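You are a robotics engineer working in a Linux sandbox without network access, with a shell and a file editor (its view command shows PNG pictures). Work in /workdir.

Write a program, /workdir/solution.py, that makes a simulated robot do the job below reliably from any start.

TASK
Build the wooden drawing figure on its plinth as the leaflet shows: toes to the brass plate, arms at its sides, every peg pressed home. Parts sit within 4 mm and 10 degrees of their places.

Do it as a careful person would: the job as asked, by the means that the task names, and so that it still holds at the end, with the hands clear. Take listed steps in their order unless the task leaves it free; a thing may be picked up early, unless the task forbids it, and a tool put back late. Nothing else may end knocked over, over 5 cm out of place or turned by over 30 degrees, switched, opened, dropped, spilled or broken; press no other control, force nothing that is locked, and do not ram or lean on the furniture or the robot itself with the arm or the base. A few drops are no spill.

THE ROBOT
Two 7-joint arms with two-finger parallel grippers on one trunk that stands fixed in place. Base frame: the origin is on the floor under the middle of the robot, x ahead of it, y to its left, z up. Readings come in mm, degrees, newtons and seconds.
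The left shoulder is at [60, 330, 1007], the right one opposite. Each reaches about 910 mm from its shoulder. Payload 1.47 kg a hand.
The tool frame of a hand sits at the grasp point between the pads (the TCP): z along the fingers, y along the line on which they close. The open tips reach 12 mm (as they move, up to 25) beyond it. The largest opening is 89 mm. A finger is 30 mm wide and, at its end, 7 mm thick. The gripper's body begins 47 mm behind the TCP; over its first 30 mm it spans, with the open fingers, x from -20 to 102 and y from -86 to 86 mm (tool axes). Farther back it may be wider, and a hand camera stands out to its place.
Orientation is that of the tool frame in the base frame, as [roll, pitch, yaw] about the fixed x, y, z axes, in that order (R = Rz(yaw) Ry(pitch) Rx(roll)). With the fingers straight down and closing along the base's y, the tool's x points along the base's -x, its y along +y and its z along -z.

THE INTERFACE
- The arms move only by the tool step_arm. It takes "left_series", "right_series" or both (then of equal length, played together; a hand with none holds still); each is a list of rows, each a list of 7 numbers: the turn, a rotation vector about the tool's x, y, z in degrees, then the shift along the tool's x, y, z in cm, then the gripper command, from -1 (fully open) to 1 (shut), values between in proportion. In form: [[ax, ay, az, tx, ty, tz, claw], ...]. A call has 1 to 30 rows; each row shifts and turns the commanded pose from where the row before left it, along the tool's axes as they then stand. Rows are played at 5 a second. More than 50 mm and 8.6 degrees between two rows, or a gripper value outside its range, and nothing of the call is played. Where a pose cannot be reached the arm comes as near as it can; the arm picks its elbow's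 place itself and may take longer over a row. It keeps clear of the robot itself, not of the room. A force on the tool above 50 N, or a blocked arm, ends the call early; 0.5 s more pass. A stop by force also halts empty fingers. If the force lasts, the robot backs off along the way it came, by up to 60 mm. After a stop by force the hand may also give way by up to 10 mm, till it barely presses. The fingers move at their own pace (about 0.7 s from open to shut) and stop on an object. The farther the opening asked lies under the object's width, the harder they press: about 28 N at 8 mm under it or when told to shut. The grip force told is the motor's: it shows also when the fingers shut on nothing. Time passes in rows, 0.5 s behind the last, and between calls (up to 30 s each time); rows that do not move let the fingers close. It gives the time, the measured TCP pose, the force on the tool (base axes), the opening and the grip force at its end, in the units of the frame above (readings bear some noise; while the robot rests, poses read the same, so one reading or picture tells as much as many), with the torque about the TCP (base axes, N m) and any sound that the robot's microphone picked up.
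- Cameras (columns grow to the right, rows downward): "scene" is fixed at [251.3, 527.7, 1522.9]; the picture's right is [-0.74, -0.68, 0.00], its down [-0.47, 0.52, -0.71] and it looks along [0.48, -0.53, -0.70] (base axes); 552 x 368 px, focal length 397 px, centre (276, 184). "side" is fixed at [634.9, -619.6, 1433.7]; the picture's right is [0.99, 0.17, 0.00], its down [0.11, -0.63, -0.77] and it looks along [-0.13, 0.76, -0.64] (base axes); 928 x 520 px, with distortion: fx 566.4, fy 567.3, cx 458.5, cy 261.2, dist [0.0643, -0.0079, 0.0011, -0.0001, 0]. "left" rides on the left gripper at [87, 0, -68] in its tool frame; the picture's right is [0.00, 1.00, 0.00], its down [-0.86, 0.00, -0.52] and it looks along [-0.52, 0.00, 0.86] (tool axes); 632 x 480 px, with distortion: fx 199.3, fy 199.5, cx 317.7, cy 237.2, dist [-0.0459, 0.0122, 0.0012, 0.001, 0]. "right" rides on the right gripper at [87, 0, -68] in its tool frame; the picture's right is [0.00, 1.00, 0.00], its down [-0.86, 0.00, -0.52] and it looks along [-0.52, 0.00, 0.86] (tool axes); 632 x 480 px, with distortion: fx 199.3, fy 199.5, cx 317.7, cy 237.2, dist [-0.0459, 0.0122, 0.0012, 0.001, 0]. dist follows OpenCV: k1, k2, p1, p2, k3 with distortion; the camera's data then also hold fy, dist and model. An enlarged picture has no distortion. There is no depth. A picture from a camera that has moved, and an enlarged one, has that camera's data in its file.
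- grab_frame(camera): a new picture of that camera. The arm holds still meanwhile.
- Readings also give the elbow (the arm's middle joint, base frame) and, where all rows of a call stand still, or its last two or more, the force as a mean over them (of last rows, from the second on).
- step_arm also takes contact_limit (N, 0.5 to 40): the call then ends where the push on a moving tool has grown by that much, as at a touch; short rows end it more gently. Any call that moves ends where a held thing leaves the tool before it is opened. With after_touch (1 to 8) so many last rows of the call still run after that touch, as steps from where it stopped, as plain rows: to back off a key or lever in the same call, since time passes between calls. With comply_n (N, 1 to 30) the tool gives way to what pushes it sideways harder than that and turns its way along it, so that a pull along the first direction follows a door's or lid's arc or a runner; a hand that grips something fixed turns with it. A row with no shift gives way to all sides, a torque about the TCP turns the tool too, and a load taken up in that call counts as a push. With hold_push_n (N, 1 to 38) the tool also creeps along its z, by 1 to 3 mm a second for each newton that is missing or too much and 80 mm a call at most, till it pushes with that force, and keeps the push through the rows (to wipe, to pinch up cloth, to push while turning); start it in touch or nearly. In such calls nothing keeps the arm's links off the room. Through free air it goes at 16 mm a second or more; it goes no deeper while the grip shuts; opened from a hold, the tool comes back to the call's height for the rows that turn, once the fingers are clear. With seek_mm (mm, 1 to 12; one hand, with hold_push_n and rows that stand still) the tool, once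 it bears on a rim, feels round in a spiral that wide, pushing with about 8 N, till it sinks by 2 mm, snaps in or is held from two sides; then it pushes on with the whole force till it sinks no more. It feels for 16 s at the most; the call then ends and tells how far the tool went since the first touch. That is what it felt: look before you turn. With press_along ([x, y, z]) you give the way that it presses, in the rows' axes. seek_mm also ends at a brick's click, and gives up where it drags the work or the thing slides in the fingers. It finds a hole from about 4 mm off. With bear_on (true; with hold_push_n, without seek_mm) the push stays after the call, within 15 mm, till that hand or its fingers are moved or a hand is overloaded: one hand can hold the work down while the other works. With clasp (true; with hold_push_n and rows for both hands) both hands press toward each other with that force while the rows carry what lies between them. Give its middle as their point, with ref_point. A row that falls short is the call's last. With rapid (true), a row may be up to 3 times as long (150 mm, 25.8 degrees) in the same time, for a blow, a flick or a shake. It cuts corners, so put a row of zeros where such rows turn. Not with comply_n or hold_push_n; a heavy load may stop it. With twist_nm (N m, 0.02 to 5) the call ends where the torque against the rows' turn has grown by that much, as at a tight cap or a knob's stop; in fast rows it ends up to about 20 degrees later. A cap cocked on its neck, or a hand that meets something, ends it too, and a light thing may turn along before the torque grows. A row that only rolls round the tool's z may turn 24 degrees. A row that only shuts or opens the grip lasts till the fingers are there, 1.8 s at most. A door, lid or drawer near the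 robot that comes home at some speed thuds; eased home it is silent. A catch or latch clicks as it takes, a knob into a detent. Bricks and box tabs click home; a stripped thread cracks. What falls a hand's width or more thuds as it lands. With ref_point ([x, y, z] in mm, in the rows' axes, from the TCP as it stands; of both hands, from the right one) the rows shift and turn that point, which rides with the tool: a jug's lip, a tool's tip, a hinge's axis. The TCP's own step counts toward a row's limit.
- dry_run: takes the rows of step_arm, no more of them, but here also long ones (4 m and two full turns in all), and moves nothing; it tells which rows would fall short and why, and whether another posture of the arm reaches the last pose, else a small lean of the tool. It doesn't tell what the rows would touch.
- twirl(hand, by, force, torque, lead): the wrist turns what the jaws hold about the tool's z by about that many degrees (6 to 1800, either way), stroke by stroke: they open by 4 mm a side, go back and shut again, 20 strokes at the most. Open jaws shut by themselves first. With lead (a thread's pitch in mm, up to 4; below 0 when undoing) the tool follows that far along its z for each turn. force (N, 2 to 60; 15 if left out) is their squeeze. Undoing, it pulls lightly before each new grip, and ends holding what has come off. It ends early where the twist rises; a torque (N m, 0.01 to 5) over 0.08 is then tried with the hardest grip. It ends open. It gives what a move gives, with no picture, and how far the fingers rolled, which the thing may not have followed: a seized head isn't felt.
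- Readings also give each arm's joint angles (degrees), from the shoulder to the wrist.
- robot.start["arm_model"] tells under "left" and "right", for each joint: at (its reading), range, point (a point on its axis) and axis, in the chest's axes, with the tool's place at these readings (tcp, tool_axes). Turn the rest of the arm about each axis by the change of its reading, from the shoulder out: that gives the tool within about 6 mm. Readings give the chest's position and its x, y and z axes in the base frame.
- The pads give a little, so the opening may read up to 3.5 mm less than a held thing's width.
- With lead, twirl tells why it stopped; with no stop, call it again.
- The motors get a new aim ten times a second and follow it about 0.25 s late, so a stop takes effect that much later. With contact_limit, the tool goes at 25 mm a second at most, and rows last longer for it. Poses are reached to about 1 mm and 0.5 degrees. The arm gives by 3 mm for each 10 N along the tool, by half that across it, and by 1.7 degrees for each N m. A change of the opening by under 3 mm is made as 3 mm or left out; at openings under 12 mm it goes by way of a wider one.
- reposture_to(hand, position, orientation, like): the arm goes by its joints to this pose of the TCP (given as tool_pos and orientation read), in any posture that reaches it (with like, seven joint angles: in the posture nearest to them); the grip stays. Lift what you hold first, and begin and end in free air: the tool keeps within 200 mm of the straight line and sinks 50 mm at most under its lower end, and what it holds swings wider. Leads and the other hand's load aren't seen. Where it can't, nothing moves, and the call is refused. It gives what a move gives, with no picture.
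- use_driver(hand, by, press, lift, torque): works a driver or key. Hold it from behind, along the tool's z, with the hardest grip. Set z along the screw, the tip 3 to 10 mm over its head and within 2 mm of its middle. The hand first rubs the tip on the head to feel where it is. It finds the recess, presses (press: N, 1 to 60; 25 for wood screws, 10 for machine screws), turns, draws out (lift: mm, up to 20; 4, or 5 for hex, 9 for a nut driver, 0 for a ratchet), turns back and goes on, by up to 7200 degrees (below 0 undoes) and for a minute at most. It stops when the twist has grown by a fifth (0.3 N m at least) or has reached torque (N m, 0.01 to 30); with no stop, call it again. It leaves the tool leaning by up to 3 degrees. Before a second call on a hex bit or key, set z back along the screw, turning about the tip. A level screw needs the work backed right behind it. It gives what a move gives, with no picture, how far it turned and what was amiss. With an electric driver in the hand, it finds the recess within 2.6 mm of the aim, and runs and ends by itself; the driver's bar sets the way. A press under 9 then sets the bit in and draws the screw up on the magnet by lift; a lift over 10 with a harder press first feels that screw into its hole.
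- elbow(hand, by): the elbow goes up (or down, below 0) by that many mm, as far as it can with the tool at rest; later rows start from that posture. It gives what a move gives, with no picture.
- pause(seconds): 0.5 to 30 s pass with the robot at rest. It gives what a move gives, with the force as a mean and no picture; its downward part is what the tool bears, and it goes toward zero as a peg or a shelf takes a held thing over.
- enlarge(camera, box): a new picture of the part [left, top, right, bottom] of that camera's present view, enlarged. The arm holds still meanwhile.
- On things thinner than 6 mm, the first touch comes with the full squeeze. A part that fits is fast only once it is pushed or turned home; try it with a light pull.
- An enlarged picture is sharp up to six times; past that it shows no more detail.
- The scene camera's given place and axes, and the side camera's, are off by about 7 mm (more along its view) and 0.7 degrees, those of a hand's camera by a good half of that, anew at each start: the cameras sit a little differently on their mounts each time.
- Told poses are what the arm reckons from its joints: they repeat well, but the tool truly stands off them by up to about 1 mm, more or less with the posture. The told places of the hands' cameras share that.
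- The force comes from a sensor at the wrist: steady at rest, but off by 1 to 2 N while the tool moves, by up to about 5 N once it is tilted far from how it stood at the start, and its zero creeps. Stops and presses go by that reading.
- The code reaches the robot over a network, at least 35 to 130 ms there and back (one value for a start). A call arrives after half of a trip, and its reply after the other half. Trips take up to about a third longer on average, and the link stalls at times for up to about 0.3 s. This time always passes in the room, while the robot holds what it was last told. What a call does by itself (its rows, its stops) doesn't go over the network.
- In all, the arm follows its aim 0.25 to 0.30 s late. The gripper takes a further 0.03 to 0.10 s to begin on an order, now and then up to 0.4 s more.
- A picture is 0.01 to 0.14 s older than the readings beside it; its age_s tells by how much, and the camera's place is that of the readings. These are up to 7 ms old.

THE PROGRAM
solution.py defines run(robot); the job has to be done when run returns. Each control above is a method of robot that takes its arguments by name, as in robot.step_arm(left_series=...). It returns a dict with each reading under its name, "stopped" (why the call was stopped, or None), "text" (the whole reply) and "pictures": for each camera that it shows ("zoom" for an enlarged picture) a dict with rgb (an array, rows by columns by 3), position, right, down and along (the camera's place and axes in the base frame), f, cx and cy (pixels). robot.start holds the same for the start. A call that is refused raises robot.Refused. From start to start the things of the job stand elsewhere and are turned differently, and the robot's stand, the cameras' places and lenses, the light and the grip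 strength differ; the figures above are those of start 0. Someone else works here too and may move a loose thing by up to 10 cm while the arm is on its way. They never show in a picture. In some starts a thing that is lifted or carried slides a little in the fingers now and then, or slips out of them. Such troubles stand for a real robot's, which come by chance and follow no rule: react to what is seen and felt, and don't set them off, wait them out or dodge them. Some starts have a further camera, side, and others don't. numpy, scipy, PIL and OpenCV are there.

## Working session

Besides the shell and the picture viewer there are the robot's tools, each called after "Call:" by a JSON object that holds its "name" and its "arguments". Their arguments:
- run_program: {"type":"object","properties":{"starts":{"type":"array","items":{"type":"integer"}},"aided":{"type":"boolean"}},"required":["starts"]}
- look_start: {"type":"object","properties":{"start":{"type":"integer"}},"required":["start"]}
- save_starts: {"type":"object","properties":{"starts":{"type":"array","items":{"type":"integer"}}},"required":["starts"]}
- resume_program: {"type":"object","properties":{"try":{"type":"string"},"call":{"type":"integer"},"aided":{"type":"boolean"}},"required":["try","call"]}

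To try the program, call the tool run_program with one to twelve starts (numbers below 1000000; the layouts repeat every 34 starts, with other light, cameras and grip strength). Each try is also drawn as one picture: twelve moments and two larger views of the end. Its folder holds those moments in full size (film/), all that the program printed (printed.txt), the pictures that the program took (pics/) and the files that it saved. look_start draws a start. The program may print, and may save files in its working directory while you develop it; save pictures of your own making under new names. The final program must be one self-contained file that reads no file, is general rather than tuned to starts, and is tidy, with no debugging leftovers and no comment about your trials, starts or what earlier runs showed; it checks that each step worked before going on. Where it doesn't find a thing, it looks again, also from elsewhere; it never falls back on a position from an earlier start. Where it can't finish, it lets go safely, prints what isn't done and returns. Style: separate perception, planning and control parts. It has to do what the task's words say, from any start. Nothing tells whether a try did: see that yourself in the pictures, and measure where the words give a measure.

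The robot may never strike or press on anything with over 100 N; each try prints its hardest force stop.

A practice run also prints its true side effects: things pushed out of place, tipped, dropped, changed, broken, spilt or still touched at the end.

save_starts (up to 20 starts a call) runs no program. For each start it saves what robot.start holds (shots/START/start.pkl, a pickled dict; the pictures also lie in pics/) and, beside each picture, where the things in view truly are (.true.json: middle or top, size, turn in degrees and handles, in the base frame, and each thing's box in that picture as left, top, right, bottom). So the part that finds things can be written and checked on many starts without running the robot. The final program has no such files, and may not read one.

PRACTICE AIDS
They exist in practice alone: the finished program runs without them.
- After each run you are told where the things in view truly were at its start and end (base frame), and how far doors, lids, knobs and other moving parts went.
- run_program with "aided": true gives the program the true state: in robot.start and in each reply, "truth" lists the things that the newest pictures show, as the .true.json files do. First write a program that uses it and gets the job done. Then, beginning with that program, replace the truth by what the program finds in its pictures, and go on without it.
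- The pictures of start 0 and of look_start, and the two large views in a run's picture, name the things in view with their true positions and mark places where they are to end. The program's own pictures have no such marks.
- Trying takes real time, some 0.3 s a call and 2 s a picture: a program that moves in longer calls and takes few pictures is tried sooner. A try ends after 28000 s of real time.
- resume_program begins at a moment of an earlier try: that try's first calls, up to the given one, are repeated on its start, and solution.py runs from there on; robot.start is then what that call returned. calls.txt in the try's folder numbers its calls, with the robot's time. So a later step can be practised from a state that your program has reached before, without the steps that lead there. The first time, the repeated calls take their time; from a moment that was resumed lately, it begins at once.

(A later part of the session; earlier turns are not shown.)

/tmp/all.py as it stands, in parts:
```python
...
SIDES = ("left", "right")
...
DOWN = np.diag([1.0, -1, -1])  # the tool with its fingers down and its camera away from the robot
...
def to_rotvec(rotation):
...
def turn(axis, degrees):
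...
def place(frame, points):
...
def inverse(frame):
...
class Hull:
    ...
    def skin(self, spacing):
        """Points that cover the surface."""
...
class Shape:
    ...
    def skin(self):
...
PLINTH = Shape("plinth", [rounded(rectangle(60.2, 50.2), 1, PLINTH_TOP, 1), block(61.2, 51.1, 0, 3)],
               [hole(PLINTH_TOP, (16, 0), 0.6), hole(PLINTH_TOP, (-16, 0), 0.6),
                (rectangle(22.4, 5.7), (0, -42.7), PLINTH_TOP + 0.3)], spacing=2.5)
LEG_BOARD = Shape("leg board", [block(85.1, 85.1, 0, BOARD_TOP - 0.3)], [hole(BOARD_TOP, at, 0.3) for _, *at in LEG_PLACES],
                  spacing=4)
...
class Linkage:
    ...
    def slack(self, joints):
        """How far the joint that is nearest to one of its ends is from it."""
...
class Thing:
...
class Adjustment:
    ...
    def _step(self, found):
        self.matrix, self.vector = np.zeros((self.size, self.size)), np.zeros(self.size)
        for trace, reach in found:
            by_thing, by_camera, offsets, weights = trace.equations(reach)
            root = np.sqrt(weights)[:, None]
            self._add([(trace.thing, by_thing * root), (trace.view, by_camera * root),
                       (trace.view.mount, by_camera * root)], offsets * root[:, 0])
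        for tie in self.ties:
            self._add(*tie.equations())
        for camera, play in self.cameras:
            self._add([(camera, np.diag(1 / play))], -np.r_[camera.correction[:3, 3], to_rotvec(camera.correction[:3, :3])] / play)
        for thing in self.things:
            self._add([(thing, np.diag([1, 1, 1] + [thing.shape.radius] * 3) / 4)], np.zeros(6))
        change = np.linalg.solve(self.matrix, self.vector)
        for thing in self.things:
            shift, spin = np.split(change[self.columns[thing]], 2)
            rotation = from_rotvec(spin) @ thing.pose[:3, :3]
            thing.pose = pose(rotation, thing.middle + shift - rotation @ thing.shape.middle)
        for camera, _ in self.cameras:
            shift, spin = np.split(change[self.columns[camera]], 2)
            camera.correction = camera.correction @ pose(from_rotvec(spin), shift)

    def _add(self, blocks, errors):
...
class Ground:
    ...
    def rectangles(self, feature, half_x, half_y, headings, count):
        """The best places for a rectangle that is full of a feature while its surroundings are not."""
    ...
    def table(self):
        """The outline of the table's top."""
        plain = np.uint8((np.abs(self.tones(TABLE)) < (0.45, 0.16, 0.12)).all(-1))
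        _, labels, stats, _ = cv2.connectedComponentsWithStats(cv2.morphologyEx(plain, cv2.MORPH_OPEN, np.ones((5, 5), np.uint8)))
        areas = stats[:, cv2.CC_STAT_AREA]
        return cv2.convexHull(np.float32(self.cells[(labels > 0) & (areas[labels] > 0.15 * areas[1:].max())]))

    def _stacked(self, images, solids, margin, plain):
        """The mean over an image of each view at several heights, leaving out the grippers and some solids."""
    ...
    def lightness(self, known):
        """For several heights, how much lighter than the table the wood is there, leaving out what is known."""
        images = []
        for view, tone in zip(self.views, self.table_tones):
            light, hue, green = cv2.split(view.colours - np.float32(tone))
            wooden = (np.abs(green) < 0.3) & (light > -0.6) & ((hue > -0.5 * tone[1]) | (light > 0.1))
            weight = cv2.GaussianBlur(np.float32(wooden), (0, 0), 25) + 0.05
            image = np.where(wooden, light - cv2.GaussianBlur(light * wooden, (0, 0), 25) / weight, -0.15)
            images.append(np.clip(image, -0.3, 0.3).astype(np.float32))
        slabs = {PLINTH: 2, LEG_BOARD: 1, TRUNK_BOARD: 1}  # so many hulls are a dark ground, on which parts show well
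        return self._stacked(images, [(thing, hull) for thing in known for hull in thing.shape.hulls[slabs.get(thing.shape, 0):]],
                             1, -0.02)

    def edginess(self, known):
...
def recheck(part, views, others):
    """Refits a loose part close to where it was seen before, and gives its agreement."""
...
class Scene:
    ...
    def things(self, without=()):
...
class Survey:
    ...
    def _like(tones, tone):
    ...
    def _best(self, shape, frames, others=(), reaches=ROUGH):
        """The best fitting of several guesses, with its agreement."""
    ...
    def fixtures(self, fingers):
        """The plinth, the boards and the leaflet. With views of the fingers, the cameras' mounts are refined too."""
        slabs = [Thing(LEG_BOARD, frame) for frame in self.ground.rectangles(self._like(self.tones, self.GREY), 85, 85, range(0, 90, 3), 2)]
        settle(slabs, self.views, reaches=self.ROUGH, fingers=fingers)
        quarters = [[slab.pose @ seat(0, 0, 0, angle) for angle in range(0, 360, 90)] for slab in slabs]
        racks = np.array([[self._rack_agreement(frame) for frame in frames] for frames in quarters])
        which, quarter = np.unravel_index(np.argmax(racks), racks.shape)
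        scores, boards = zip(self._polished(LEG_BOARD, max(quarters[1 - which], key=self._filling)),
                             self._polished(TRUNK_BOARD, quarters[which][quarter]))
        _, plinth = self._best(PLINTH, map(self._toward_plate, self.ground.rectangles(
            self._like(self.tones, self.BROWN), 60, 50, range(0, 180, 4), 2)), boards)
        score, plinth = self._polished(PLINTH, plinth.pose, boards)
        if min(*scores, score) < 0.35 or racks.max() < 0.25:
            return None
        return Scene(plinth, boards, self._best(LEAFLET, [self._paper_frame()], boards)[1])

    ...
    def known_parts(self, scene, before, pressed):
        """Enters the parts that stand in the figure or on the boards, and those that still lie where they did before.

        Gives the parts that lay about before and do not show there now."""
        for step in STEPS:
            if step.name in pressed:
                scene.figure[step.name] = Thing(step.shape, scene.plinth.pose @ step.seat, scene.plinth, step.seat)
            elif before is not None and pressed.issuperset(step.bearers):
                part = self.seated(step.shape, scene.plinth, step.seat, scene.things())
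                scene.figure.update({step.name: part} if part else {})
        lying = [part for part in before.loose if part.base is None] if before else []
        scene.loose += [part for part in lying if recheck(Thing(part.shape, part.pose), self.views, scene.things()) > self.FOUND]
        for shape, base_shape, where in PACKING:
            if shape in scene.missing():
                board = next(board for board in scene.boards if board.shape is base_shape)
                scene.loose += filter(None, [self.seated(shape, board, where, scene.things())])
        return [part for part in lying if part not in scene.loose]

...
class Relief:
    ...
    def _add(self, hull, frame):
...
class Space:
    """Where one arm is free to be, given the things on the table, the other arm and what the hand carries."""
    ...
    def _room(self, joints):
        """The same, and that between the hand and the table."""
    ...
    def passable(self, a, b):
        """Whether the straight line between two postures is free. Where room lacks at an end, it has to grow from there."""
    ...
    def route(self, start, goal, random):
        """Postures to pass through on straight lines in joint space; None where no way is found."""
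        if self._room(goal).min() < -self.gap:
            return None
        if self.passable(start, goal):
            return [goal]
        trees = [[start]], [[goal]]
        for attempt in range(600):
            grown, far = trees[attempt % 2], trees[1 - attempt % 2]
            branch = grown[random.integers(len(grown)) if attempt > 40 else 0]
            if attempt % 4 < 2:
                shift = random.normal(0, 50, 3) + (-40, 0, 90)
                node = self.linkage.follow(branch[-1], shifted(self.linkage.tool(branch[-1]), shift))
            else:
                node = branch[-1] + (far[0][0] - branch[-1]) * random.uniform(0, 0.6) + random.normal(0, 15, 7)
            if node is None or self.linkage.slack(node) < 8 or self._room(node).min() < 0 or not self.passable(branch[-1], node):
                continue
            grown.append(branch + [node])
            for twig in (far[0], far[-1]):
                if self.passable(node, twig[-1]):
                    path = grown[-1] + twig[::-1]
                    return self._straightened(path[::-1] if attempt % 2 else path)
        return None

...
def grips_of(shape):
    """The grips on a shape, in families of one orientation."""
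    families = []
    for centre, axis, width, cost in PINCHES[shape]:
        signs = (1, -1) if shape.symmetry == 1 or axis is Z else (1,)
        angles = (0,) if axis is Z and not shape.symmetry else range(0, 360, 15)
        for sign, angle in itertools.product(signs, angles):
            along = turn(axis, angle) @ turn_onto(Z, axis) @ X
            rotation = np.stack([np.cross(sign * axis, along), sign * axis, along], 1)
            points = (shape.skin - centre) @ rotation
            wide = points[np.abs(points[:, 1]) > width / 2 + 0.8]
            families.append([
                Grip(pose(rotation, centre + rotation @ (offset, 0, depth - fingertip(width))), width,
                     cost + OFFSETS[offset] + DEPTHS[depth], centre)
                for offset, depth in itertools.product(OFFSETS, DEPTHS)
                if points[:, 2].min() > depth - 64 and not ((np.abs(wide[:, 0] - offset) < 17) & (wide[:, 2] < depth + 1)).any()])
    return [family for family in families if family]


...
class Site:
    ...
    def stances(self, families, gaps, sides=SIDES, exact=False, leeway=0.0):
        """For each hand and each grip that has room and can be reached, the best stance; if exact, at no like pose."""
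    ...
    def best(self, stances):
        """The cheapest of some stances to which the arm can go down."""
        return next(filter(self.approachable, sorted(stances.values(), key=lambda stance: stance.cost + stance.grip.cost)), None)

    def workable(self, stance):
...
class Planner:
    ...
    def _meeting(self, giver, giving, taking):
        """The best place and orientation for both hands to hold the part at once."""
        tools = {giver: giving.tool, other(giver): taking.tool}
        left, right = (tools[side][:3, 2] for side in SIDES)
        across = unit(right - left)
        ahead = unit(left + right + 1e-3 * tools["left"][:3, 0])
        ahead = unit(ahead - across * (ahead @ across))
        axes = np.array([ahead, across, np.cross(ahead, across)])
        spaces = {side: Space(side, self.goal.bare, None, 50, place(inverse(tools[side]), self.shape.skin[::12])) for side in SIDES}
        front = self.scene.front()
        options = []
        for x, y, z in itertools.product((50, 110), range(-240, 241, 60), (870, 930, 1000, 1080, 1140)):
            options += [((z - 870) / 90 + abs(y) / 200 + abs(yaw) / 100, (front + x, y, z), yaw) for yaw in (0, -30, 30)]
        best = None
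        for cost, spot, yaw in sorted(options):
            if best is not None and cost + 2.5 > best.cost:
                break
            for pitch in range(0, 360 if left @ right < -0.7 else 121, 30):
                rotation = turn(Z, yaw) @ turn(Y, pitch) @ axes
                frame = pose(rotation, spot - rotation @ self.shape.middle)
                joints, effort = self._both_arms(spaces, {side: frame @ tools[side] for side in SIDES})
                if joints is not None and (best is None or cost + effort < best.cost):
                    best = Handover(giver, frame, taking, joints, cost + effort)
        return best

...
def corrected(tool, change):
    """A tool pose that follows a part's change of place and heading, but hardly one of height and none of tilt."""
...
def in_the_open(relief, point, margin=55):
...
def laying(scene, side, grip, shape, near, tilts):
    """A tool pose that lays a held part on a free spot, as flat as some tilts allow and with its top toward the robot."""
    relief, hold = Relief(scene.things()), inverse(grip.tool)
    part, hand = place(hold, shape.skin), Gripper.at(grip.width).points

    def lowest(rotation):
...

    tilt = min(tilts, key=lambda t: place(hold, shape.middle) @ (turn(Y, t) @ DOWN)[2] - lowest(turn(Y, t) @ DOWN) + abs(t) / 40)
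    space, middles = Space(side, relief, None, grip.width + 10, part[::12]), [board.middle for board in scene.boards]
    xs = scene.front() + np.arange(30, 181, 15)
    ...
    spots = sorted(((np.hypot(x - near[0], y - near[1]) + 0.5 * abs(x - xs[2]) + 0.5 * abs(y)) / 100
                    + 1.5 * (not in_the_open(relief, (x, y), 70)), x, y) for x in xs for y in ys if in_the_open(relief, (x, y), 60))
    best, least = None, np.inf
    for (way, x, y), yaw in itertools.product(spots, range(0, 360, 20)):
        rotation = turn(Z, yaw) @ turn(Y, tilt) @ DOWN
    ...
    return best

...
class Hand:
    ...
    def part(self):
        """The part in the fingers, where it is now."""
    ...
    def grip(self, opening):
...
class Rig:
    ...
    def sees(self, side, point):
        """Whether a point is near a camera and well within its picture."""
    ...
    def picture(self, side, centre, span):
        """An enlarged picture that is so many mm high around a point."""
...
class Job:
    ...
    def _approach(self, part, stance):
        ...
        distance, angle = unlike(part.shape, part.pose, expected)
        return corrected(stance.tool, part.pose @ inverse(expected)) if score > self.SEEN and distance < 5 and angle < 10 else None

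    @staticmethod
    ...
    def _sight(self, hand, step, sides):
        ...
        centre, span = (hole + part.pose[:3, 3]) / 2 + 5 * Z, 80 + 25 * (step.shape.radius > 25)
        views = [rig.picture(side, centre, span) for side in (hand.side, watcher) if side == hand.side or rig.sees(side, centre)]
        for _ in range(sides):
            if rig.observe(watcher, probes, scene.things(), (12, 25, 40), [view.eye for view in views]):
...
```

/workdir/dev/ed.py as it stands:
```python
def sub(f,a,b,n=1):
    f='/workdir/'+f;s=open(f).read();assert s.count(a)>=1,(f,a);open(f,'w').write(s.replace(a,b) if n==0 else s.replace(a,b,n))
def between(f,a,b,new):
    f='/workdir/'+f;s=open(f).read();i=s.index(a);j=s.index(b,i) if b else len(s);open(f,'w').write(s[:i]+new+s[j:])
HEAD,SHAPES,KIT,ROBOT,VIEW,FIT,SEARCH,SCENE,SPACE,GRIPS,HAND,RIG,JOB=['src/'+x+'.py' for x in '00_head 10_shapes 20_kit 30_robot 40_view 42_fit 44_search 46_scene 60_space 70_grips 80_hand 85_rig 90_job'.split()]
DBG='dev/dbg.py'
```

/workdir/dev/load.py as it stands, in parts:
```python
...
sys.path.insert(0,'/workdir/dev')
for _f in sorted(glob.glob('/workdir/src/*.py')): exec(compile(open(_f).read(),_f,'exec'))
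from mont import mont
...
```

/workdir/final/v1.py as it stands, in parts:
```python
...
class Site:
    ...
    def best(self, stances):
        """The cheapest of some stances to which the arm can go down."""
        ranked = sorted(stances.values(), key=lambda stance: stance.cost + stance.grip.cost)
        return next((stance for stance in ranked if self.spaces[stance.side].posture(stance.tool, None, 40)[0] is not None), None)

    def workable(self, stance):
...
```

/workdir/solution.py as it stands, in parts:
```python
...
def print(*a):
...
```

```bash
cd /workdir; cat src/10_shapes.py src/20_kit.py src/30_robot.py; sed -n 20,48p src/46_scene.py
```

```text
# ======================================================================================================================
# MODELS
# ======================================================================================================================

PEG = 8.0  # the length of the pegs


class Hull:
    """A convex solid, for lines of sight and for collisions."""

    def __init__(self, corners):
        corners = np.asarray(corners, float)
        hull = ConvexHull(corners)
        self.corners = corners[hull.vertices]
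        self.triangles = corners[hull.simplices]
        self.planes = hull.equations[np.unique(np.round(hull.equations, 4), axis=0, return_index=True)[1]]
        self.middle = (corners.min(0) + corners.max(0)) / 2
        self.radius = np.linalg.norm(corners - self.middle, axis=1).max()

    @classmethod
    def box(cls, xs, ys, zs):
        return cls(list(itertools.product(xs, ys, zs)))

    def span(self, origins, directions, margin=0.0):
        """Where rays enter and leave the solid; they miss it where the entry lies beyond the exit."""
        room = margin - (origins @ self.planes[:, :3].T + self.planes[:, 3])
        rate = directions @ self.planes[:, :3].T
        rate = np.where(np.abs(rate) < 1e-9, 1e-9, rate)
        reach = room / rate
        return np.where(rate < 0, reach, -np.inf).max(-1), np.where(rate > 0, reach, np.inf).min(-1)

    def depth(self, points):
        """How far points lie inside the solid; negative outside."""
        return -(points @ self.planes[:, :3].T + self.planes[:, 3]).max(-1)

    def skin(self, spacing):
        """Points that cover the surface."""
        points = [self.corners]
        for a, b, c in self.triangles:
            count = int(max(np.linalg.norm(b - a), np.linalg.norm(c - a), np.linalg.norm(c - b)) / spacing * 2) + 1
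            u, v = np.nonzero(np.add.outer(np.arange(count + 1), np.arange(count + 1)) <= count)
            points.append(a + np.outer(u / count, b - a) + np.outer(v / count, c - a))
        points = np.concatenate(points)
        return points[np.sort(np.unique(np.round(points / spacing), axis=0, return_index=True)[1])]


def oval(a=1.0, b=1.0, count=32):
    angles = np.arange(count) * 2 * np.pi / count
    return np.stack([a * np.cos(angles), b * np.sin(angles)], 1)


def rectangle(half_x, half_y):
    return np.array([[half_x, -half_y], [half_x, half_y], [-half_x, half_y], [-half_x, -half_y]], float)


class Piece:
    """A convex piece of a thing, given by its outlines at several levels (z, outline)."""

    def __init__(self, levels, at=(0, 0), ends=(True, True)):
        self.rings = np.array([np.c_[ring + at, np.full(len(ring), z)] for z, ring in levels])
        self.ends = ends  # whether its bottom and its top show as edges
        self.hull = Hull(self.rings[:, ::2 if self.rings.shape[1] > 16 else 1].reshape(-1, 3))

    def edges(self):
        """Each edge as its two ends and the normals of the two faces that meet there."""
        here, after = self.rings, np.roll(self.rings, -1, axis=1)
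        faces = unit(np.cross(after[:-1] - here[:-1] + after[1:] - here[1:], here[1:] - here[:-1]))
        flat = np.zeros_like(faces[:1]) + Z
        bands = np.concatenate([-flat, faces, flat])
        level = np.stack([here, after, bands[:-1], bands[1:]], 2)[0 if self.ends[0] else 1:None if self.ends[1] else -1]
        upright = np.stack([here[:-1], here[1:], np.roll(faces, 1, axis=1), faces], 2)
        return np.concatenate([level.reshape(-1, 4, 3), upright.reshape(-1, 4, 3)])


def turned(levels, at=(0, 0), ends=(True, True)):
    """A round piece from levels (z, radius), or an oval one from levels (z, half width, half depth)."""
    return Piece([(z, oval(radii[0], radii[-1])) for z, *radii in levels], at, ends)


def block(half_x, half_y, bottom, top, at=(0, 0)):
    return Piece([(z, rectangle(half_x, half_y)) for z in (bottom, top)], at)


def rounded(ring, bottom, top, radius):
    """A slab with rounded edges."""
    middle = ring.mean(0)
    half = np.abs(ring - middle).max(0)
    rise, inset = radius * np.array([0, 0.42, 1.3]), radius * np.array([1, 0.27, 0])
    levels = zip(np.r_[bottom + rise, top - rise[::-1]], np.r_[inset, inset[::-1]])
    return Piece([(z, middle + (ring - middle) * (1 - less / half)) for z, less in levels])


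class Shape:
    """A kind of thing: convex pieces, and outlines marked on its upward faces (holes, the brass plate)."""

    def __init__(self, name, pieces, marks=(), spacing=1.2, symmetry=1):
        self.name = name
        self.pieces = pieces
        self.hulls = [piece.hull for piece in pieces]
        self.symmetry = symmetry  # the number of like positions about its z; 0 for a round thing
        self.corners = np.concatenate([hull.corners for hull in self.hulls])
        self.middle = (self.corners.min(0) + self.corners.max(0)) / 2
        self.radius = np.linalg.norm(self.corners - self.middle, axis=1).max()
        self.height = self.corners[:, 2].max()
        self.girth = 1.1 * np.ptp(self.corners, axis=0).min()
        self.pegs = [hull.middle * [1, 1, 0] for hull in self.hulls if hull.corners[:, 2].min() == -PEG]
        self.swings = symmetry > 0 and len(self.pegs) < 2  # whether it can stand askew in its place
        edges, owners = [piece.edges() for piece in pieces], list(range(len(pieces)))
        for outline, at, z in marks:
            ring = np.c_[outline + at, np.full(len(outline), z)]
            up = np.zeros_like(ring) + Z
            edges.append(np.stack([ring, np.roll(ring, -1, axis=0), up, up], 1))
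            owners.append(np.argmax([hull.depth(ring).mean() for hull in self.hulls]))
        self._sample(np.concatenate(edges), np.repeat(owners, list(map(len, edges))), spacing)

    def _sample(self, edges, owners, spacing):
        lengths = np.linalg.norm(edges[:, 1] - edges[:, 0], axis=1)
        counts = np.ceil(lengths / spacing).astype(int)
        index = np.repeat(np.arange(len(edges)), counts)
        share = np.concatenate([(np.arange(count) + 0.5) / count for count in counts])[:, None]
        start, end, self.face_a, self.face_b = edges[index].transpose(1, 0, 2)
        self.owners = owners[index]
        self.points = start + share * (end - start)
        self.tangents = unit(end - start)
        self.lengths = (lengths / counts)[index]
        self.marked = (self.face_a == self.face_b).all(1) & (self.face_a[:, 2] == 1)
        self.creased = (angle_between(self.face_a, self.face_b) > 40) | self.marked

    def skin(self):
        return np.concatenate([hull.skin(2.5) for hull in self.hulls])



# The parts have their origin where the peg leaves the wood, and z upward as they stand in the figure.
def peg(at=(0, 0)):
    return turned([(-PEG, 1.8), (1.15 - PEG, 3.0), (0, 3.0)], at, (True, False))


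def hole(z, at=(0, 0), chamfer=0.9):
    return oval(3.15, 3.15, 16), at, z - chamfer


def sphere(radius, middle, bottom=None, top=None):
    limits = [np.arcsin((z - middle) / radius) if z is not None else end for z, end in ((bottom, -1.45), (top, 1.45))]
    return [(middle + radius * np.sin(a), radius * np.cos(a)) for a in np.linspace(*limits, 9)]


def limb(name, levels, ball_radius, ball_middle, height):
    return Shape(name, [turned(levels, ends=(True, False)),
                        turned(sphere(ball_radius, ball_middle, levels[-1][0], height), ends=(False, True)), peg()],
                 [hole(height)], symmetry=0)


def flattened(levels, ratio):
    return turned([(z, radius, radius * ratio) for z, radius in levels])


TOE = np.array([(4.6, -30.4), (6.6, -27.7), (9.0, -16.8), (7.4, -4.5)])
FOOT = Shape("foot", [
    turned([(0, 7.2), (2, 8.6), (9, 8.15), (11.1, 6.2)], ends=(True, False)),
    turned(sphere(8.05, 16.9, 11.1, 22), ends=(False, True)),
    rounded(np.concatenate([TOE, TOE[::-1] * [-1, 1]]), 0.4, 8.65, 0.8), peg()], [hole(22)])
SHIN = limb("shin", [(0, 5.3), (1.3, 6.3), (36.9, 9.8), (47, 9.1), (50.5, 6.9)], 9.55, 56.9, 64)
THIGH = limb("thigh", [(0, 7.05), (2.3, 9.3), (39.2, 13.1), (48, 12.3), (50.6, 8.9)], 11.55, 58, 66)
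PELVIS = Shape("pelvis", [flattened([(0, 23), (2.9, 27.8), (14, 27.3), (30.3, 21.6), (34, 18.4)], 0.635),
                          peg((16, 0)), peg((-16, 0))], [hole(34)], symmetry=2)
WAIST = Shape("waist ball", [turned(sphere(14.05, 10, 0, 20)), peg()], [hole(20)], symmetry=0)
CHEST = Shape("chest", [flattened([(0, 15.2), (3, 18.6), (42, 27.6), (51, 27.3), (54, 25.1)], 0.607)],
              [hole(54), hole(54, (18, 0)), hole(54, (-18, 0))], symmetry=2)
NECK = Shape("neck", [turned([(0, 6.05), (2, 7.5), (12, 7.0), (15, 6.4)]), peg()], [hole(15)], symmetry=0)
HEAD = Shape("head", [turned([(0, 6), (5, 10), (10, 12), (15, 13.2), (22, 14), (28, 13), (33, 9.5), (36, 5), (37.3, 0.5)]),
                      peg()], symmetry=0)
SHOULDER = (20, 0)  # where an arm's ball and limb lie, beside its peg
ARM = Shape("arm", [
    turned(sphere(9.8, 1.2), SHOULDER),
    rounded(rectangle(11.9, 6.7) + (5.3, 0), 0, 8.3, 2.2),
    turned([(-59.7, 6.1), (-23.4, 8.2), (-6, 6.7)], SHOULDER, (False, False)),
    turned([(-108, 4.7), (-76.6, 7.0), (-59.7, 6.6)], SHOULDER, (False, False)),
    turned([(-135, 2.2, 4.2), (-121.6, 3.9, 7.7), (-108, 2.0, 4.8)], SHOULDER, (True, False)), peg()])

# The plinth, the boards and the leaflet have their origin on the table. The brass plate lies toward -y.
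PLINTH_TOP, BOARD_TOP, RACK_TOP, RACK = 18.0, 17.0, 163.0, (0, 66.2)
LEG_PLACES = [(FOOT, 40, -48.5), (FOOT, -40, -48.5), (SHIN, -40, 0), (SHIN, 40, 55), (THIGH, -40, 55), (THIGH, 40, 0)]
TRUNK_PLACES = [(WAIST, -55, -58), (NECK, 0, -58), (HEAD, 55, -58), (PELVIS, -40, 0), (CHEST, 45, 0)]
PLINTH = Shape("plinth", [rounded(rectangle(60.2, 50.2), 1, PLINTH_TOP, 1), block(61.2, 51.1, 0, 3)],
               [hole(PLINTH_TOP, (16, 0), 0.6), hole(PLINTH_TOP, (-16, 0), 0.6),
                (rectangle(22.4, 5.7), (0, -42.7), PLINTH_TOP + 0.3)], spacing=2.5)
LEG_BOARD = Shape("leg board", [block(85.1, 85.1, 0, BOARD_TOP - 0.3)], [hole(BOARD_TOP, at, 0.3) for _, *at in LEG_PLACES],
                  spacing=4)
ARM_RACK = Shape("rack", [block(6.8, 7.8, BOARD_TOP, RACK_TOP - 13, RACK), block(26.2, 8.5, RACK_TOP - 13, RACK_TOP, RACK),
                          block(31, 6.7, 76, 84.5, RACK)], spacing=4)
TRUNK_BOARD = Shape("trunk board", LEG_BOARD.pieces + ARM_RACK.pieces,
                    [hole(BOARD_TOP, at, 0.3) for shape, *at in TRUNK_PLACES if shape is not PELVIS], spacing=4)
LEAFLET = Shape("leaflet", [Piece([(0, rectangle(210.5, 96)), (265, rectangle(210.5, 2) + (0, 55))])], spacing=8)
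BASES = (PLINTH, LEG_BOARD, TRUNK_BOARD)


def seat(x, y, z, degrees=0):
    return pose(turn(Z, degrees), (x, y, z))


def rolled(frame, degrees):
    """The pose of an arm after a turn about its limb."""
    return frame @ swung(np.eye(4), np.r_[SHOULDER, 0], degrees)


# Where the parts come, on the two boards.
PACKING = ([(shape, LEG_BOARD, seat(x, y, BOARD_TOP)) for shape, x, y in LEG_PLACES]
           + [(shape, TRUNK_BOARD, seat(x, y, BOARD_TOP)) for shape, x, y in TRUNK_PLACES]
           + [(ARM, TRUNK_BOARD, seat(x, RACK[1], RACK_TOP, degrees)) for x, degrees in ((18, 0), (-18, 180))])


@dataclass(eq=False)
class Step:
    """One place of the figure."""
    name: str
    shape: Shape
    seat: np.ndarray  # the part's pose on the plinth
    bearers: tuple  # the places that it is pressed into


# In the order of the leaflet.
STEPS = [
    Step("left foot", FOOT, seat(16, 0, 18), ("plinth",)),
    Step("right foot", FOOT, seat(-16, 0, 18), ("plinth",)),
    Step("left shin", SHIN, seat(16, 0, 40), ("left foot",)),
    Step("right shin", SHIN, seat(-16, 0, 40), ("right foot",)),
    Step("left thigh", THIGH, seat(16, 0, 104), ("left shin",)),
    Step("right thigh", THIGH, seat(-16, 0, 104), ("right shin",)),
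    Step("pelvis", PELVIS, seat(0, 0, 170), ("left thigh", "right thigh")),
    Step("waist ball", WAIST, seat(0, 0, 204), ("pelvis",)),
    Step("chest", CHEST, seat(0, 0, 224), ("waist ball",)),
    Step("neck", NECK, seat(0, 0, 278), ("chest",)),
    Step("left arm", ARM, seat(18, 0, 278), ("chest",)),
    Step("right arm", ARM, seat(-18, 0, 278, 180), ("chest",)),
    Step("head", HEAD, seat(0, 0, 293), ("neck",))]

FULL_OPENING = 88.8
EYE = np.array([87.0, 0.0, -68.0])  # a hand camera's place in the tool frame
EYE_AXES = np.array([[0, 1, 0], [-0.8556, 0, -0.5176], [-0.5176, 0, 0.8556]])  # its right, down and along


def fingertip(opening):
    """How far the fingers reach beyond the TCP; they swing on parallel links."""
    return np.sqrt(55 ** 2 - (opening / 2 - 8.5) ** 2) - 29.7


def finger_plates(opening):
    """The two pads and the plates behind them, as a shape to match in a picture."""
    tip, pieces = fingertip(opening), []
    for half_x, half_y, y, start, end in ((14.65, 1, 1.1, -38, -1.45), (16, 2.45, 4.55, -20, -0.2)):
        levels = [(tip + z, rectangle(half_x - less, half_y)) for z, less in ((start, 0), (end - 2.2, 0), (end, 1.8))]
        pieces += [Piece(levels, (0, sign * (opening / 2 + y)), (False, True)) for sign in (1, -1)]
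    return Shape("fingers", pieces)


class Gripper:
    """The shape of a hand at one opening, in the tool frame."""

    def __init__(self, opening):
        pad, tip = opening / 2, fingertip(opening)
        corner = [np.interp(opening, (0, 20, 40, 60, FULL_OPENING), values)
                  for values in ((53, 61, 69, 77, 86), (-39, -42, -48, -55, -67))]
        plate = [(x, y, z) for x, z in ((15.5, tip - 38), (15.5, tip - 2), (13.5, tip)) for y in (pad, pad + 7)]
        backing = list(itertools.product([8], (pad + 7, pad + 13.5), (tip - 45, tip - 9)))
        inner = [(15, y + dy, z + dz) for y, z in ((pad + 11.5, tip - 45), (20, -75)) for dy, dz in oval(8, 8, 8)]
        outer = [(7, *point) for point in ((pad + 13.5, tip - 33), corner, (corner[0], corner[1] - 14), (35, -90))]
        self.fingers = [Hull(np.concatenate([np.array(points) * [1, sign, 1], np.array(points) * [-1, sign, 1]]))
                        for points in (plate, backing, inner, outer) for sign in (1, -1)]
        self.hulls = self.fingers + self.palm()
        self.middle, self.radius = np.array([15.0, 0, -85]), 135
        self.points = np.concatenate([hull.skin(4 if n < 4 else 7) for n, hull in enumerate(self.fingers)]
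                                     + [self.palm_points()])
        self.coarse = self.points[np.unique(np.round(self.points / 22), axis=0, return_index=True)[1]]

    @staticmethod
    @functools.cache
    def palm():
        body = [(x, y, z) for xs, z in (((-20, 30), -47), ((-37, 37), -150)) for x in xs for y in (-52, 52)]
        strut = [(x + d, y, z + d) for x, z in ((36, -120), (92, -90)) for d in (-7, 7) for y in (-8, 8)]
        return [Hull(body), Hull.box((-56, -30), (-25, 25), (-121, -80)), Hull(strut + [(30, 0, -128)]),
                Hull([(92 + dx, y, -82 + dz) for dx, dz in oval(21, 21, 8) for y in (-16, 16)]),
                Hull([(*point, z) for point in oval(42, 42, 10) for z in (-150, -200)])]

    @classmethod
    @functools.cache
    def palm_points(cls):
        return np.concatenate([hull.skin(10) for hull in cls.palm()])

    @classmethod
    def at(cls, opening):
        return cls._made(int(round(min(max(opening, 0), FULL_OPENING - 1))))

    @classmethod
    @functools.cache
    def _made(cls, opening):
        return cls(opening)


def about(axis, angles):
    """Rotations about the y (1) or z (2) axis by an array of angles in radians."""
    i, j = (axis + 1) % 3, (axis + 2) % 3
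    result = np.zeros(np.shape(angles) + (3, 3))
    result[..., axis, axis] = 1
    result[..., i, i] = result[..., j, j] = np.cos(angles)
    result[..., j, i] = np.sin(angles)
    result[..., i, j] = -result[..., j, i]
    return result


class Linkage:
    """The kinematics of one arm."""

    UPPER, FORE, HAND = np.array([[52.5, 0, 293], [-77.5, 0, 342.5], [-76, 0, 246.8]])
    FLIP = np.diag([-1.0, -1, 1])
    LIMITS = np.array([(-175, 175), (-116, 118), (-175, 175), (-3, 181), (-175, 175), (-95, 178), (-175, 175)], float)
    SOFTNESS = np.array([0.7, 0.9, 1.25, 1.15, 1.0, 1.4, 1.4]) * 1e-6  # of the joints, in radians for each N mm
    RADII = np.array([75, 80, 70, 65, 75, 65, 55, 55, 68, 52, 48, 58, 52, 30, 42, 42, 24])  # of the balls that wrap it
    HAND_BALLS = np.array([(0, 0, -175), (0, 0, -115), (0, 0, -60), EYE + (3, 0, -14), (0, 48, -45), (0, -48, -45),
                           (0, 0, 0)])

    def __init__(self, side):
        self.shoulder = np.array([60.0, 330 if side == "left" else -330, 1007])
        self.signs = np.array([-1, 1, -1, 1, -1, 1, -1] if side == "left" else [1] * 7)

    def links(self, joints):
        """The rotations after joints 3, 4, 6 and 7, and the places of elbow, wrist and TCP."""
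        a = np.moveaxis(np.radians(joints) * self.signs, -1, 0)
        upper = about(2, a[0]) @ about(1, a[1]) @ about(2, a[2])
        fore = upper @ about(1, a[3])
        hand = fore @ about(2, a[4]) @ about(1, a[5])
        elbow = self.shoulder + upper @ self.UPPER
        wrist = elbow + fore @ self.FORE
        return upper, fore, hand, hand @ about(2, a[6]) @ self.FLIP, elbow, wrist, wrist + hand @ self.HAND

    def tool(self, joints):
        links = self.links(joints)
        return pose(links[3], links[6])

    def balls(self, joints):
        """The middles of the balls that wrap the arm, for an array of postures."""
        upper, fore, hand, tool, elbow, wrist, tcp = self.links(joints)
        base = np.zeros_like(elbow) + self.shoulder
        arm = [base - 140 * Z, base, base + upper @ [0, 0, 110], base + upper @ [15, 0, 200], elbow,
               elbow + fore @ [-70, 0, 80], elbow + fore @ [-77.5, 0, 170], elbow + fore @ [-77.5, 0, 255], wrist,
               wrist + hand @ [-76, 0, 5]]
        return np.concatenate([np.stack(arm, -2), tcp[..., None, :] + self.HAND_BALLS @ np.swapaxes(tool, -1, -2)], -2)

    def postures(self, target, margin=12.0, step=3.0):
        """Joint angles that reach a tool pose: one for each step of the last joint and each branch."""
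        last = np.radians(np.arange(self.LIMITS[6, 0] + margin, self.LIMITS[6, 1] - margin, step))
        hand = target[:3, :3] @ self.FLIP @ about(2, -last)
        line = target[:3, 3] - hand @ self.HAND - self.shoulder
        upper, fore, span = np.linalg.norm(self.UPPER), np.linalg.norm(self.FORE), np.linalg.norm(line, axis=1)
        cosine = (span ** 2 - upper ** 2 - fore ** 2) / (2 * upper * fore)
        bend = np.arccos(np.clip(cosine, -1, 1)) + np.arctan2(*self.UPPER[::2]) - np.arctan2(*self.FORE[::2])
        line, local = unit(line), unit(about(1, -bend) @ self.UPPER + self.FORE)
        along = np.sum(line * hand[:, :, 1], axis=1)
        across = hand[:, :, 1] - along[:, None] * line
        share = -local[:, 2] * along / (np.linalg.norm(across, axis=1) * np.abs(local[:, 0]) + 1e-9)
        keep = np.tile(np.nonzero((np.abs(cosine) < 1) & (np.abs(share) < 1))[0], 2)
        last, hand, bend, line, local, across, share = (v[keep] for v in (last, hand, bend, line, local, across, share))
        sign = np.repeat([1, -1], len(keep) // 2)
        out = share[:, None] * unit(across) + (sign * np.sqrt(1 - share ** 2))[:, None] * np.cross(line, unit(across))
        z = local[:, 2:] * line + np.abs(local[:, :1]) * out
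        x = local[:, :1] * line - np.sign(local[:, :1]) * local[:, 2:] * out
        forearm = np.stack([x, np.cross(z, x), z], -1)
        arm, wrist = forearm @ about(1, -bend), np.swapaxes(forearm, 1, 2) @ hand
        roll, pitch = np.arctan2(-wrist[:, 0, 1], wrist[:, 1, 1]), np.arctan2(-wrist[:, 2, 0], wrist[:, 2, 2])
        joints = np.concatenate([np.stack([
            np.arctan2(flip * arm[:, 1, 2], flip * arm[:, 0, 2]), flip * np.arccos(np.clip(arm[:, 2, 2], -1, 1)),
            np.arctan2(flip * arm[:, 2, 1], -flip * arm[:, 2, 0]), bend, roll, pitch, last], 1) for flip in (1, -1)])
        joints = np.degrees(joints) * self.signs
        return joints[self.slack(joints) > margin]

    def slack(self, joints):
        """How far the joint that is nearest to one of its ends is from it."""
        return np.minimum(joints - self.LIMITS[:, 0], self.LIMITS[:, 1] - joints).min(-1)

    def jacobian(self, joints):
        *_, tool, _, _, tcp = self.links(joints + np.vstack([np.zeros(7), np.eye(7) * 0.01]))
        return np.c_[tcp[1:] - tcp[0], to_rotvec(tool[1:] @ tool[0].T)].T / np.radians(0.01)

    def follow(self, joints, target):
        """The posture that results when the tool is led straight to a pose nearby; None where it can't follow."""
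        scale = np.array([1, 1, 1, 200, 200, 200])
        for _ in range(40):
            now = self.tool(joints)
            error = np.r_[target[:3, 3] - now[:3, 3], to_rotvec(target[:3, :3] @ now[:3, :3].T)] * scale
            size = np.linalg.norm(error)
            if size < 0.2:
                return joints
            jacobian = self.jacobian(joints) * scale[:, None]
            step = jacobian.T @ np.linalg.solve(jacobian @ jacobian.T + 100 * np.eye(6), error * min(1, 30 / size))
            joints = joints + np.degrees(step)
            if self.slack(joints) < 6:
                break
        return None

    def give(self, joints, force, at):
        """The shift and the rotation vector by which the tool gives way to a force that acts at a point."""
        tool, jacobian = self.tool(joints), self.jacobian(joints)
        moment = np.cross(at - tool[:3, 3], force)
        motion = jacobian @ (self.SOFTNESS * (jacobian.T @ np.r_[force, moment]))
        lengthwise = tool[:3, 2] * (tool[:3, 2] @ force)
        return motion[:3] + 0.32 * lengthwise + 0.18 * (force - lengthwise), motion[3:] + 2.6e-5 * moment


LINKAGES = {side: Linkage(side) for side in SIDES}


def recheck(part, views, others):
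    """Refits a loose part close to where it was seen before, and gives its agreement."""
    tilt, covers, trials = 3 if part.base is None else 1, [thing for thing in others if thing is not part], []
    for shift in NUDGES:
        trial = Thing(part.shape, shifted(part.pose, shift))
        tie = Tie(trial, trial.pose, (2.5, 2.5, 0.6, tilt, tilt, 6), axes=part.pose[:3, :3].T)
        Adjustment([trial], views, covers, [tie]).run((4, 3, 2, 1.5, 1, 0.8))
        trials.append((agreement(trial, views, covers, 0.6), trial.pose))
        if trials[0][0] > 0.65:
            break
    score, part.pose = max(trials, key=lambda trial: trial[0] + 0.05 * (trial is trials[0]))
    return score


def fit_held(part, tool, views, others, landmarks=()):
    """Refits a part in the fingers, where it may have slid, and gives its agreement in the view that shows it worst.

    That is None where all the views show too little of it. The first view sets the frame.
    One view alone hardly tells how far off the part is, so that stays as expected."""
    sight, corrections = unit(part.middle - place(tool, EYE)), [view.correction for view in views]
    axes = np.stack([np.cross(tool[:3, 1], sight), tool[:3, 1], sight], 1)

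    def fit(frame, slide, reaches):
        for view, correction in zip(views, corrections):
            view.correction = correction
        trial = Thing(part.shape, frame)
        play = slide * np.array([1, 0.3, 1 if len(views) > 1 else 0.15, 1, 2, 1])
        tie = Tie(trial, frame.copy(), play, axes=frame[:3, :3].T @ axes)
```

```bash
cd /workdir; cat > /tmp/e.py <<'EOF'
exec(open('/workdir/dev/ed.py').read())
sub(FIT,'''            self._add([(camera, np.diag(1 / play))], -np.r_[camera.correction[:3, 3], to_rotvec(camera.correction[:3, :3])] / play)
''','''            offset = np.r_[camera.correction[:3, 3], to_rotvec(camera.correction[:3, :3])]
            self._add([(camera, np.diag(1 / play))], -offset / play)
''')
sub(SEARCH,'''        _, labels, stats, _ = cv2.connectedComponentsWithStats(cv2.morphologyEx(plain, cv2.MORPH_OPEN, np.ones((5, 5), np.uint8)))
''','''        plain = cv2.morphologyEx(plain, cv2.MORPH_OPEN, np.ones((5, 5), np.uint8))
        _, labels, stats, _ = cv2.connectedComponentsWithStats(plain)
''')
sub(SEARCH,'''        return self._stacked(images, [(thing, hull) for thing in known for hull in thing.shape.hulls[slabs.get(thing.shape, 0):]],
                             1, -0.02)
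''','''        solids = [(thing, hull) for thing in known for hull in thing.shape.hulls[slabs.get(thing.shape, 0):]]
        return self._stacked(images, solids, 1, -0.02)
''')
sub(SCENE,'''        slabs = [Thing(LEG_BOARD, frame) for frame in self.ground.rectangles(self._like(self.tones, self.GREY), 85, 85, range(0, 90, 3), 2)]
''','''        grey, brown = self._like(self.tones, self.GREY), self._like(self.tones, self.BROWN)
        slabs = [Thing(LEG_BOARD, frame) for frame in self.ground.rectangles(grey, 85, 85, range(0, 90, 3), 2)]
''')
sub(SCENE,'''        _, plinth = self._best(PLINTH, map(self._toward_plate, self.ground.rectangles(
            self._like(self.tones, self.BROWN), 60, 50, range(0, 180, 4), 2)), boards)
''','''        guesses = map(self._toward_plate, self.ground.rectangles(brown, 60, 50, range(0, 180, 4), 2))
        _, plinth = self._best(PLINTH, guesses, boards)
''')
sub(SCENE,'''        scene.loose += [part for part in lying if recheck(Thing(part.shape, part.pose), self.views, scene.things()) > self.FOUND]
''','''        scene.loose += [part for part in lying
                        if recheck(Thing(part.shape, part.pose), self.views, scene.things()) > self.FOUND]
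''')
sub(SPACE,'''            if node is None or self.linkage.slack(node) < 8 or self._room(node).min() < 0 or not self.passable(branch[-1], node):
                continue
''','''            free = node is not None and self.linkage.slack(node) >= 8 and self._room(node).min() >= 0
            if not (free and self.passable(branch[-1], node)):
                continue
''')
sub(GRIPS,'''                if points[:, 2].min() > depth - 64 and not ((np.abs(wide[:, 0] - offset) < 17) & (wide[:, 2] < depth + 1)).any()])
''','''                if points[:, 2].min() > depth - 64
                and not ((np.abs(wide[:, 0] - offset) < 17) & (wide[:, 2] < depth + 1)).any()])
''')
sub(GRIPS,'''        return next(filter(self.approachable, sorted(stances.values(), key=lambda stance: stance.cost + stance.grip.cost)), None)
''','''        ranked = sorted(stances.values(), key=lambda stance: stance.cost + stance.grip.cost)
        return next(filter(self.approachable, ranked), None)
''')
sub(GRIPS,'''        spaces = {side: Space(side, self.goal.bare, None, 50, place(inverse(tools[side]), self.shape.skin[::12])) for side in SIDES}
''','''        spaces = {side: Space(side, self.goal.bare, None, 50, place(inverse(tools[side]), self.shape.skin[::12]))
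                  for side in SIDES}
''')
sub(GRIPS,'''    tilt = min(tilts, key=lambda t: place(hold, shape.middle) @ (turn(Y, t) @ DOWN)[2] - lowest(turn(Y, t) @ DOWN) + abs(t) / 40)
''','''    def height(rotation):
        return place(hold, shape.middle) @ rotation[2] - lowest(rotation)

    tilt = min(tilts, key=lambda angle: height(turn(Y, angle) @ DOWN) + abs(angle) / 40)
''')
sub(GRIPS,'''                    + 1.5 * (not in_the_open(relief, (x, y), 70)), x, y) for x in xs for y in ys if in_the_open(relief, (x, y), 60))
''','''                    + 1.5 * (not in_the_open(relief, (x, y), 70)), x, y)
                   for x in xs for y in ys if in_the_open(relief, (x, y), 60))
''')
sub(JOB,'''        return corrected(stance.tool, part.pose @ inverse(expected)) if score > self.SEEN and distance < 5 and angle < 10 else None
''','''        if score > self.SEEN and distance < 5 and angle < 10:
            return corrected(stance.tool, part.pose @ inverse(expected))
        return None
''')
sub(JOB,'''        views = [rig.picture(side, centre, span) for side in (hand.side, watcher) if side == hand.side or rig.sees(side, centre)]
''','''        views = [rig.picture(hand.side, centre, span)]
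        if rig.sees(watcher, centre):
            views.append(rig.picture(watcher, centre, span))
''')
import glob
for n,f in enumerate(sorted(glob.glob('/workdir/src/*.py'))):
    t=open(f).read().strip('\n')+'\n'
    if n: t='\n\n'+t
    open(f,'w').write(t)
EOF
python3 /tmp/e.py; awk 'length>128 {print FILENAME": "FNR": "length}' src/*.py; awk 'length>125' src/*.py | wc -l; cat src/*.py > /tmp/all.py; python3 - <<'EOF'
import re,ast
s=open('/tmp/all.py').read();ast.parse(s)
print([s[:m.start()].count('\n')+1 for m in re.finditer(r'\n\n\n\n',s)], s.count('\n'))
print(re.findall(r'open\(|pickle|truth|print\(.*',s))
print([l for l in s.splitlines() if '#' in l and not l.startswith('# ==')][:80])
EOF
diff <(cat final/v1.py) /tmp/all.py | grep -c '^[<>]'; cp /tmp/all.py solution.py; cp solution.py final/v2.py
```

```text
8
[] 2754
['open(', 'open(', 'open(', 'open(', 'print(f"{steps[0].shape.name}: {setback}")', 'open(', 'print(f"while recovering: {setback}")', 'print(f"while parking: {setback}")', 'print(f"Not done. {\'; \'.join(faults)}." if faults else "The figure is built.")']
['DOWN = np.diag([1.0, -1, -1])  # the tool with its fingers down and its camera away from the robot', '# MODELS', 'PEG = 8.0  # the length of the pegs', '        self.ends = ends  # whether its bottom and its top show as edges', '        self.symmetry = symmetry  # the number of like positions about its z; 0 for a round thing', '        self.swings = symmetry > 0 and len(self.pegs) < 2  # whether it can stand askew in its place', '# The parts have their origin where the peg leaves the wood, and z upward as they stand in the figure.', "SHOULDER = (20, 0)  # where an arm's ball and limb lie, beside its peg", '# The plinth, the boards and the leaflet have their origin on the table. The brass plate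 lies toward -y.', '# Where the parts come, on the two boards.', "    seat: np.ndarray  # the part's pose on the plinth", '    bearers: tuple  # the places that it is pressed into', '# In the order of the leaflet.', "EYE = np.array([87.0, 0.0, -68.0])  # a hand camera's place in the tool frame", 'EYE_AXES = np.array([[0, 1, 0], [-0.8556, 0, -0.5176], [-0.5176, 0, 0.8556]])  # its right, down and along', '    SOFTNESS = np.array([0.7, 0.9, 1.25, 1.15, 1.0, 1.4, 1.4]) * 1e-6  # of the joints, in radians for each N mm', '    RADII = np.array([75, 80, 70, 65, 75, 65, 55, 55, 68, 52, 48, 58, 52, 30, 42, 42, 24])  # of the balls that wrap it', '# PERCEPTION', '    base: object = None  # the thing that it is seated in', '    seat: np.ndarray = None  # its pose there', '        self.correction = np.eye(4)  # for the error of the arm in this posture', '        share = min(1, self.spacing / 3, 30 / len(self))  # neighbouring samples have much the same errors', '    play: tuple  # three lengths and three angles', '    axes: np.ndarray = field(default_factory=lambda: np.eye(3))  # those of the play, in the expected frame', '        slabs = {PLINTH: 2, LEG_BOARD: 1, TRUNK_BOARD: 1}  # so many hulls are a dark ground, on which parts show well', 'NUDGES = 4 * np.array([0 * X, X, -X, Y, -Y])  # shifts from which a fit is begun anew', '        self.figure = {"plinth": plinth}  # the places of the figure that are filled', '        self.held = []  # the kinds of the parts that are in the hands', "    GREY, BROWN, PAPER = (-0.25, -0.49, -0.1), (-0.5, -0.02, -0.18), (0.2, -0.33, -0.09)  # tones, against the table's", '    LIKELY, FOUND, SURE = 0.33, 0.42, 0.66  # agreements', '# PLANNING', '# What may stand on the table before it has been seen.', '        self.heights[970 - self.CORNER[0]:]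 = 1010  # the furniture behind the table', '    BERTH = 22  # kept around the hand on its way through the air', '    GAP = 35  # kept to the other arm', "    tool: np.ndarray  # the tool's pose in the part's frame", '    pinch: tuple = None  # the point of the part that is between the pads', "    frame: np.ndarray  # the part's pose", '    opening: float  # with which the fingers come and go', '# Where the parts can be pinched: the middle between the pads, the line of closing, the width, a cost.', 'OFFSETS = {0: 0, 5: 0.25, -5: 0.25, 10: 1.2, -10: 1.2}  # of a pinch from the middle of the pads, with costs', 'DEPTHS = {4: 2.2, 5.5: 1.1, 7.5: 0.4, 11: 0, 16: 0}  # of a pinch behind the fingertips, with costs', '    TAKING, LEAVING = {16: 0, 7: 0.8}, {5: 0}  # by how much the fingers may be opened beyond the part, with costs', '    MARGINS = {3.5: 0, 1.5: 1}  # kept beside the hand, with costs', "    frame: np.ndarray  # the part's pose", "    grip: Grip  # the taker's", '    joints: dict  # for each side, its posture there', '    GAP = 12  # by how much the fingers are opened beyond the part', '    RUN_UP = 110  # the straight way along their fingers on which the hands come and go', '    HANDOVER, RELAY, CLEARING = 4.0, 1.5, 11.0  # the costs of a change of hands, of a second one, and of laying aside', '# CONTROL', '    STAGE = np.array([20, 18, 22, 20, 28, 20, 35])  # the most that each joint turns in one call', '        self.shape = None  # of the part in the fingers', '        self.hold = None  # how it is held', '    # For the left camera, and mirrored for the right one: the eye, what it looks at, and which way is up.', '    TRIES = 12  # for each step', '    SEARCHES = 5  # for a part that is not found', '    SEEN = 0.4  # the agreement from which a part counts as being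 where it is expected', '    ASKEW = 6.0  # the angle from which a part is turned straight', '    SEARCH = [0 * Z, 0 * Z] + [1.8 * bearing(angle) for angle in (0, 180, 60, 240, 120, 300)]  # aims around a hole', '        self.scene = self.overview = None  # what is known, and the latest survey', '        self.pressed = {"plinth"}  # the places whose pegs are home', '        self.doubts = []  # parts that may have moved a little', '        self.lost = True  # whether the whole table has to be looked over', '            return self.lay_down(hand, [self.rig.random.choice((-45, 0, 45))])  # so that it comes to rest in another way', '    # ---- looking', '    # ---- handling', '        self.failed_grips.append(stance.grip)  # till it has served', '    # ---- building', '    # ---- ending']
97
```

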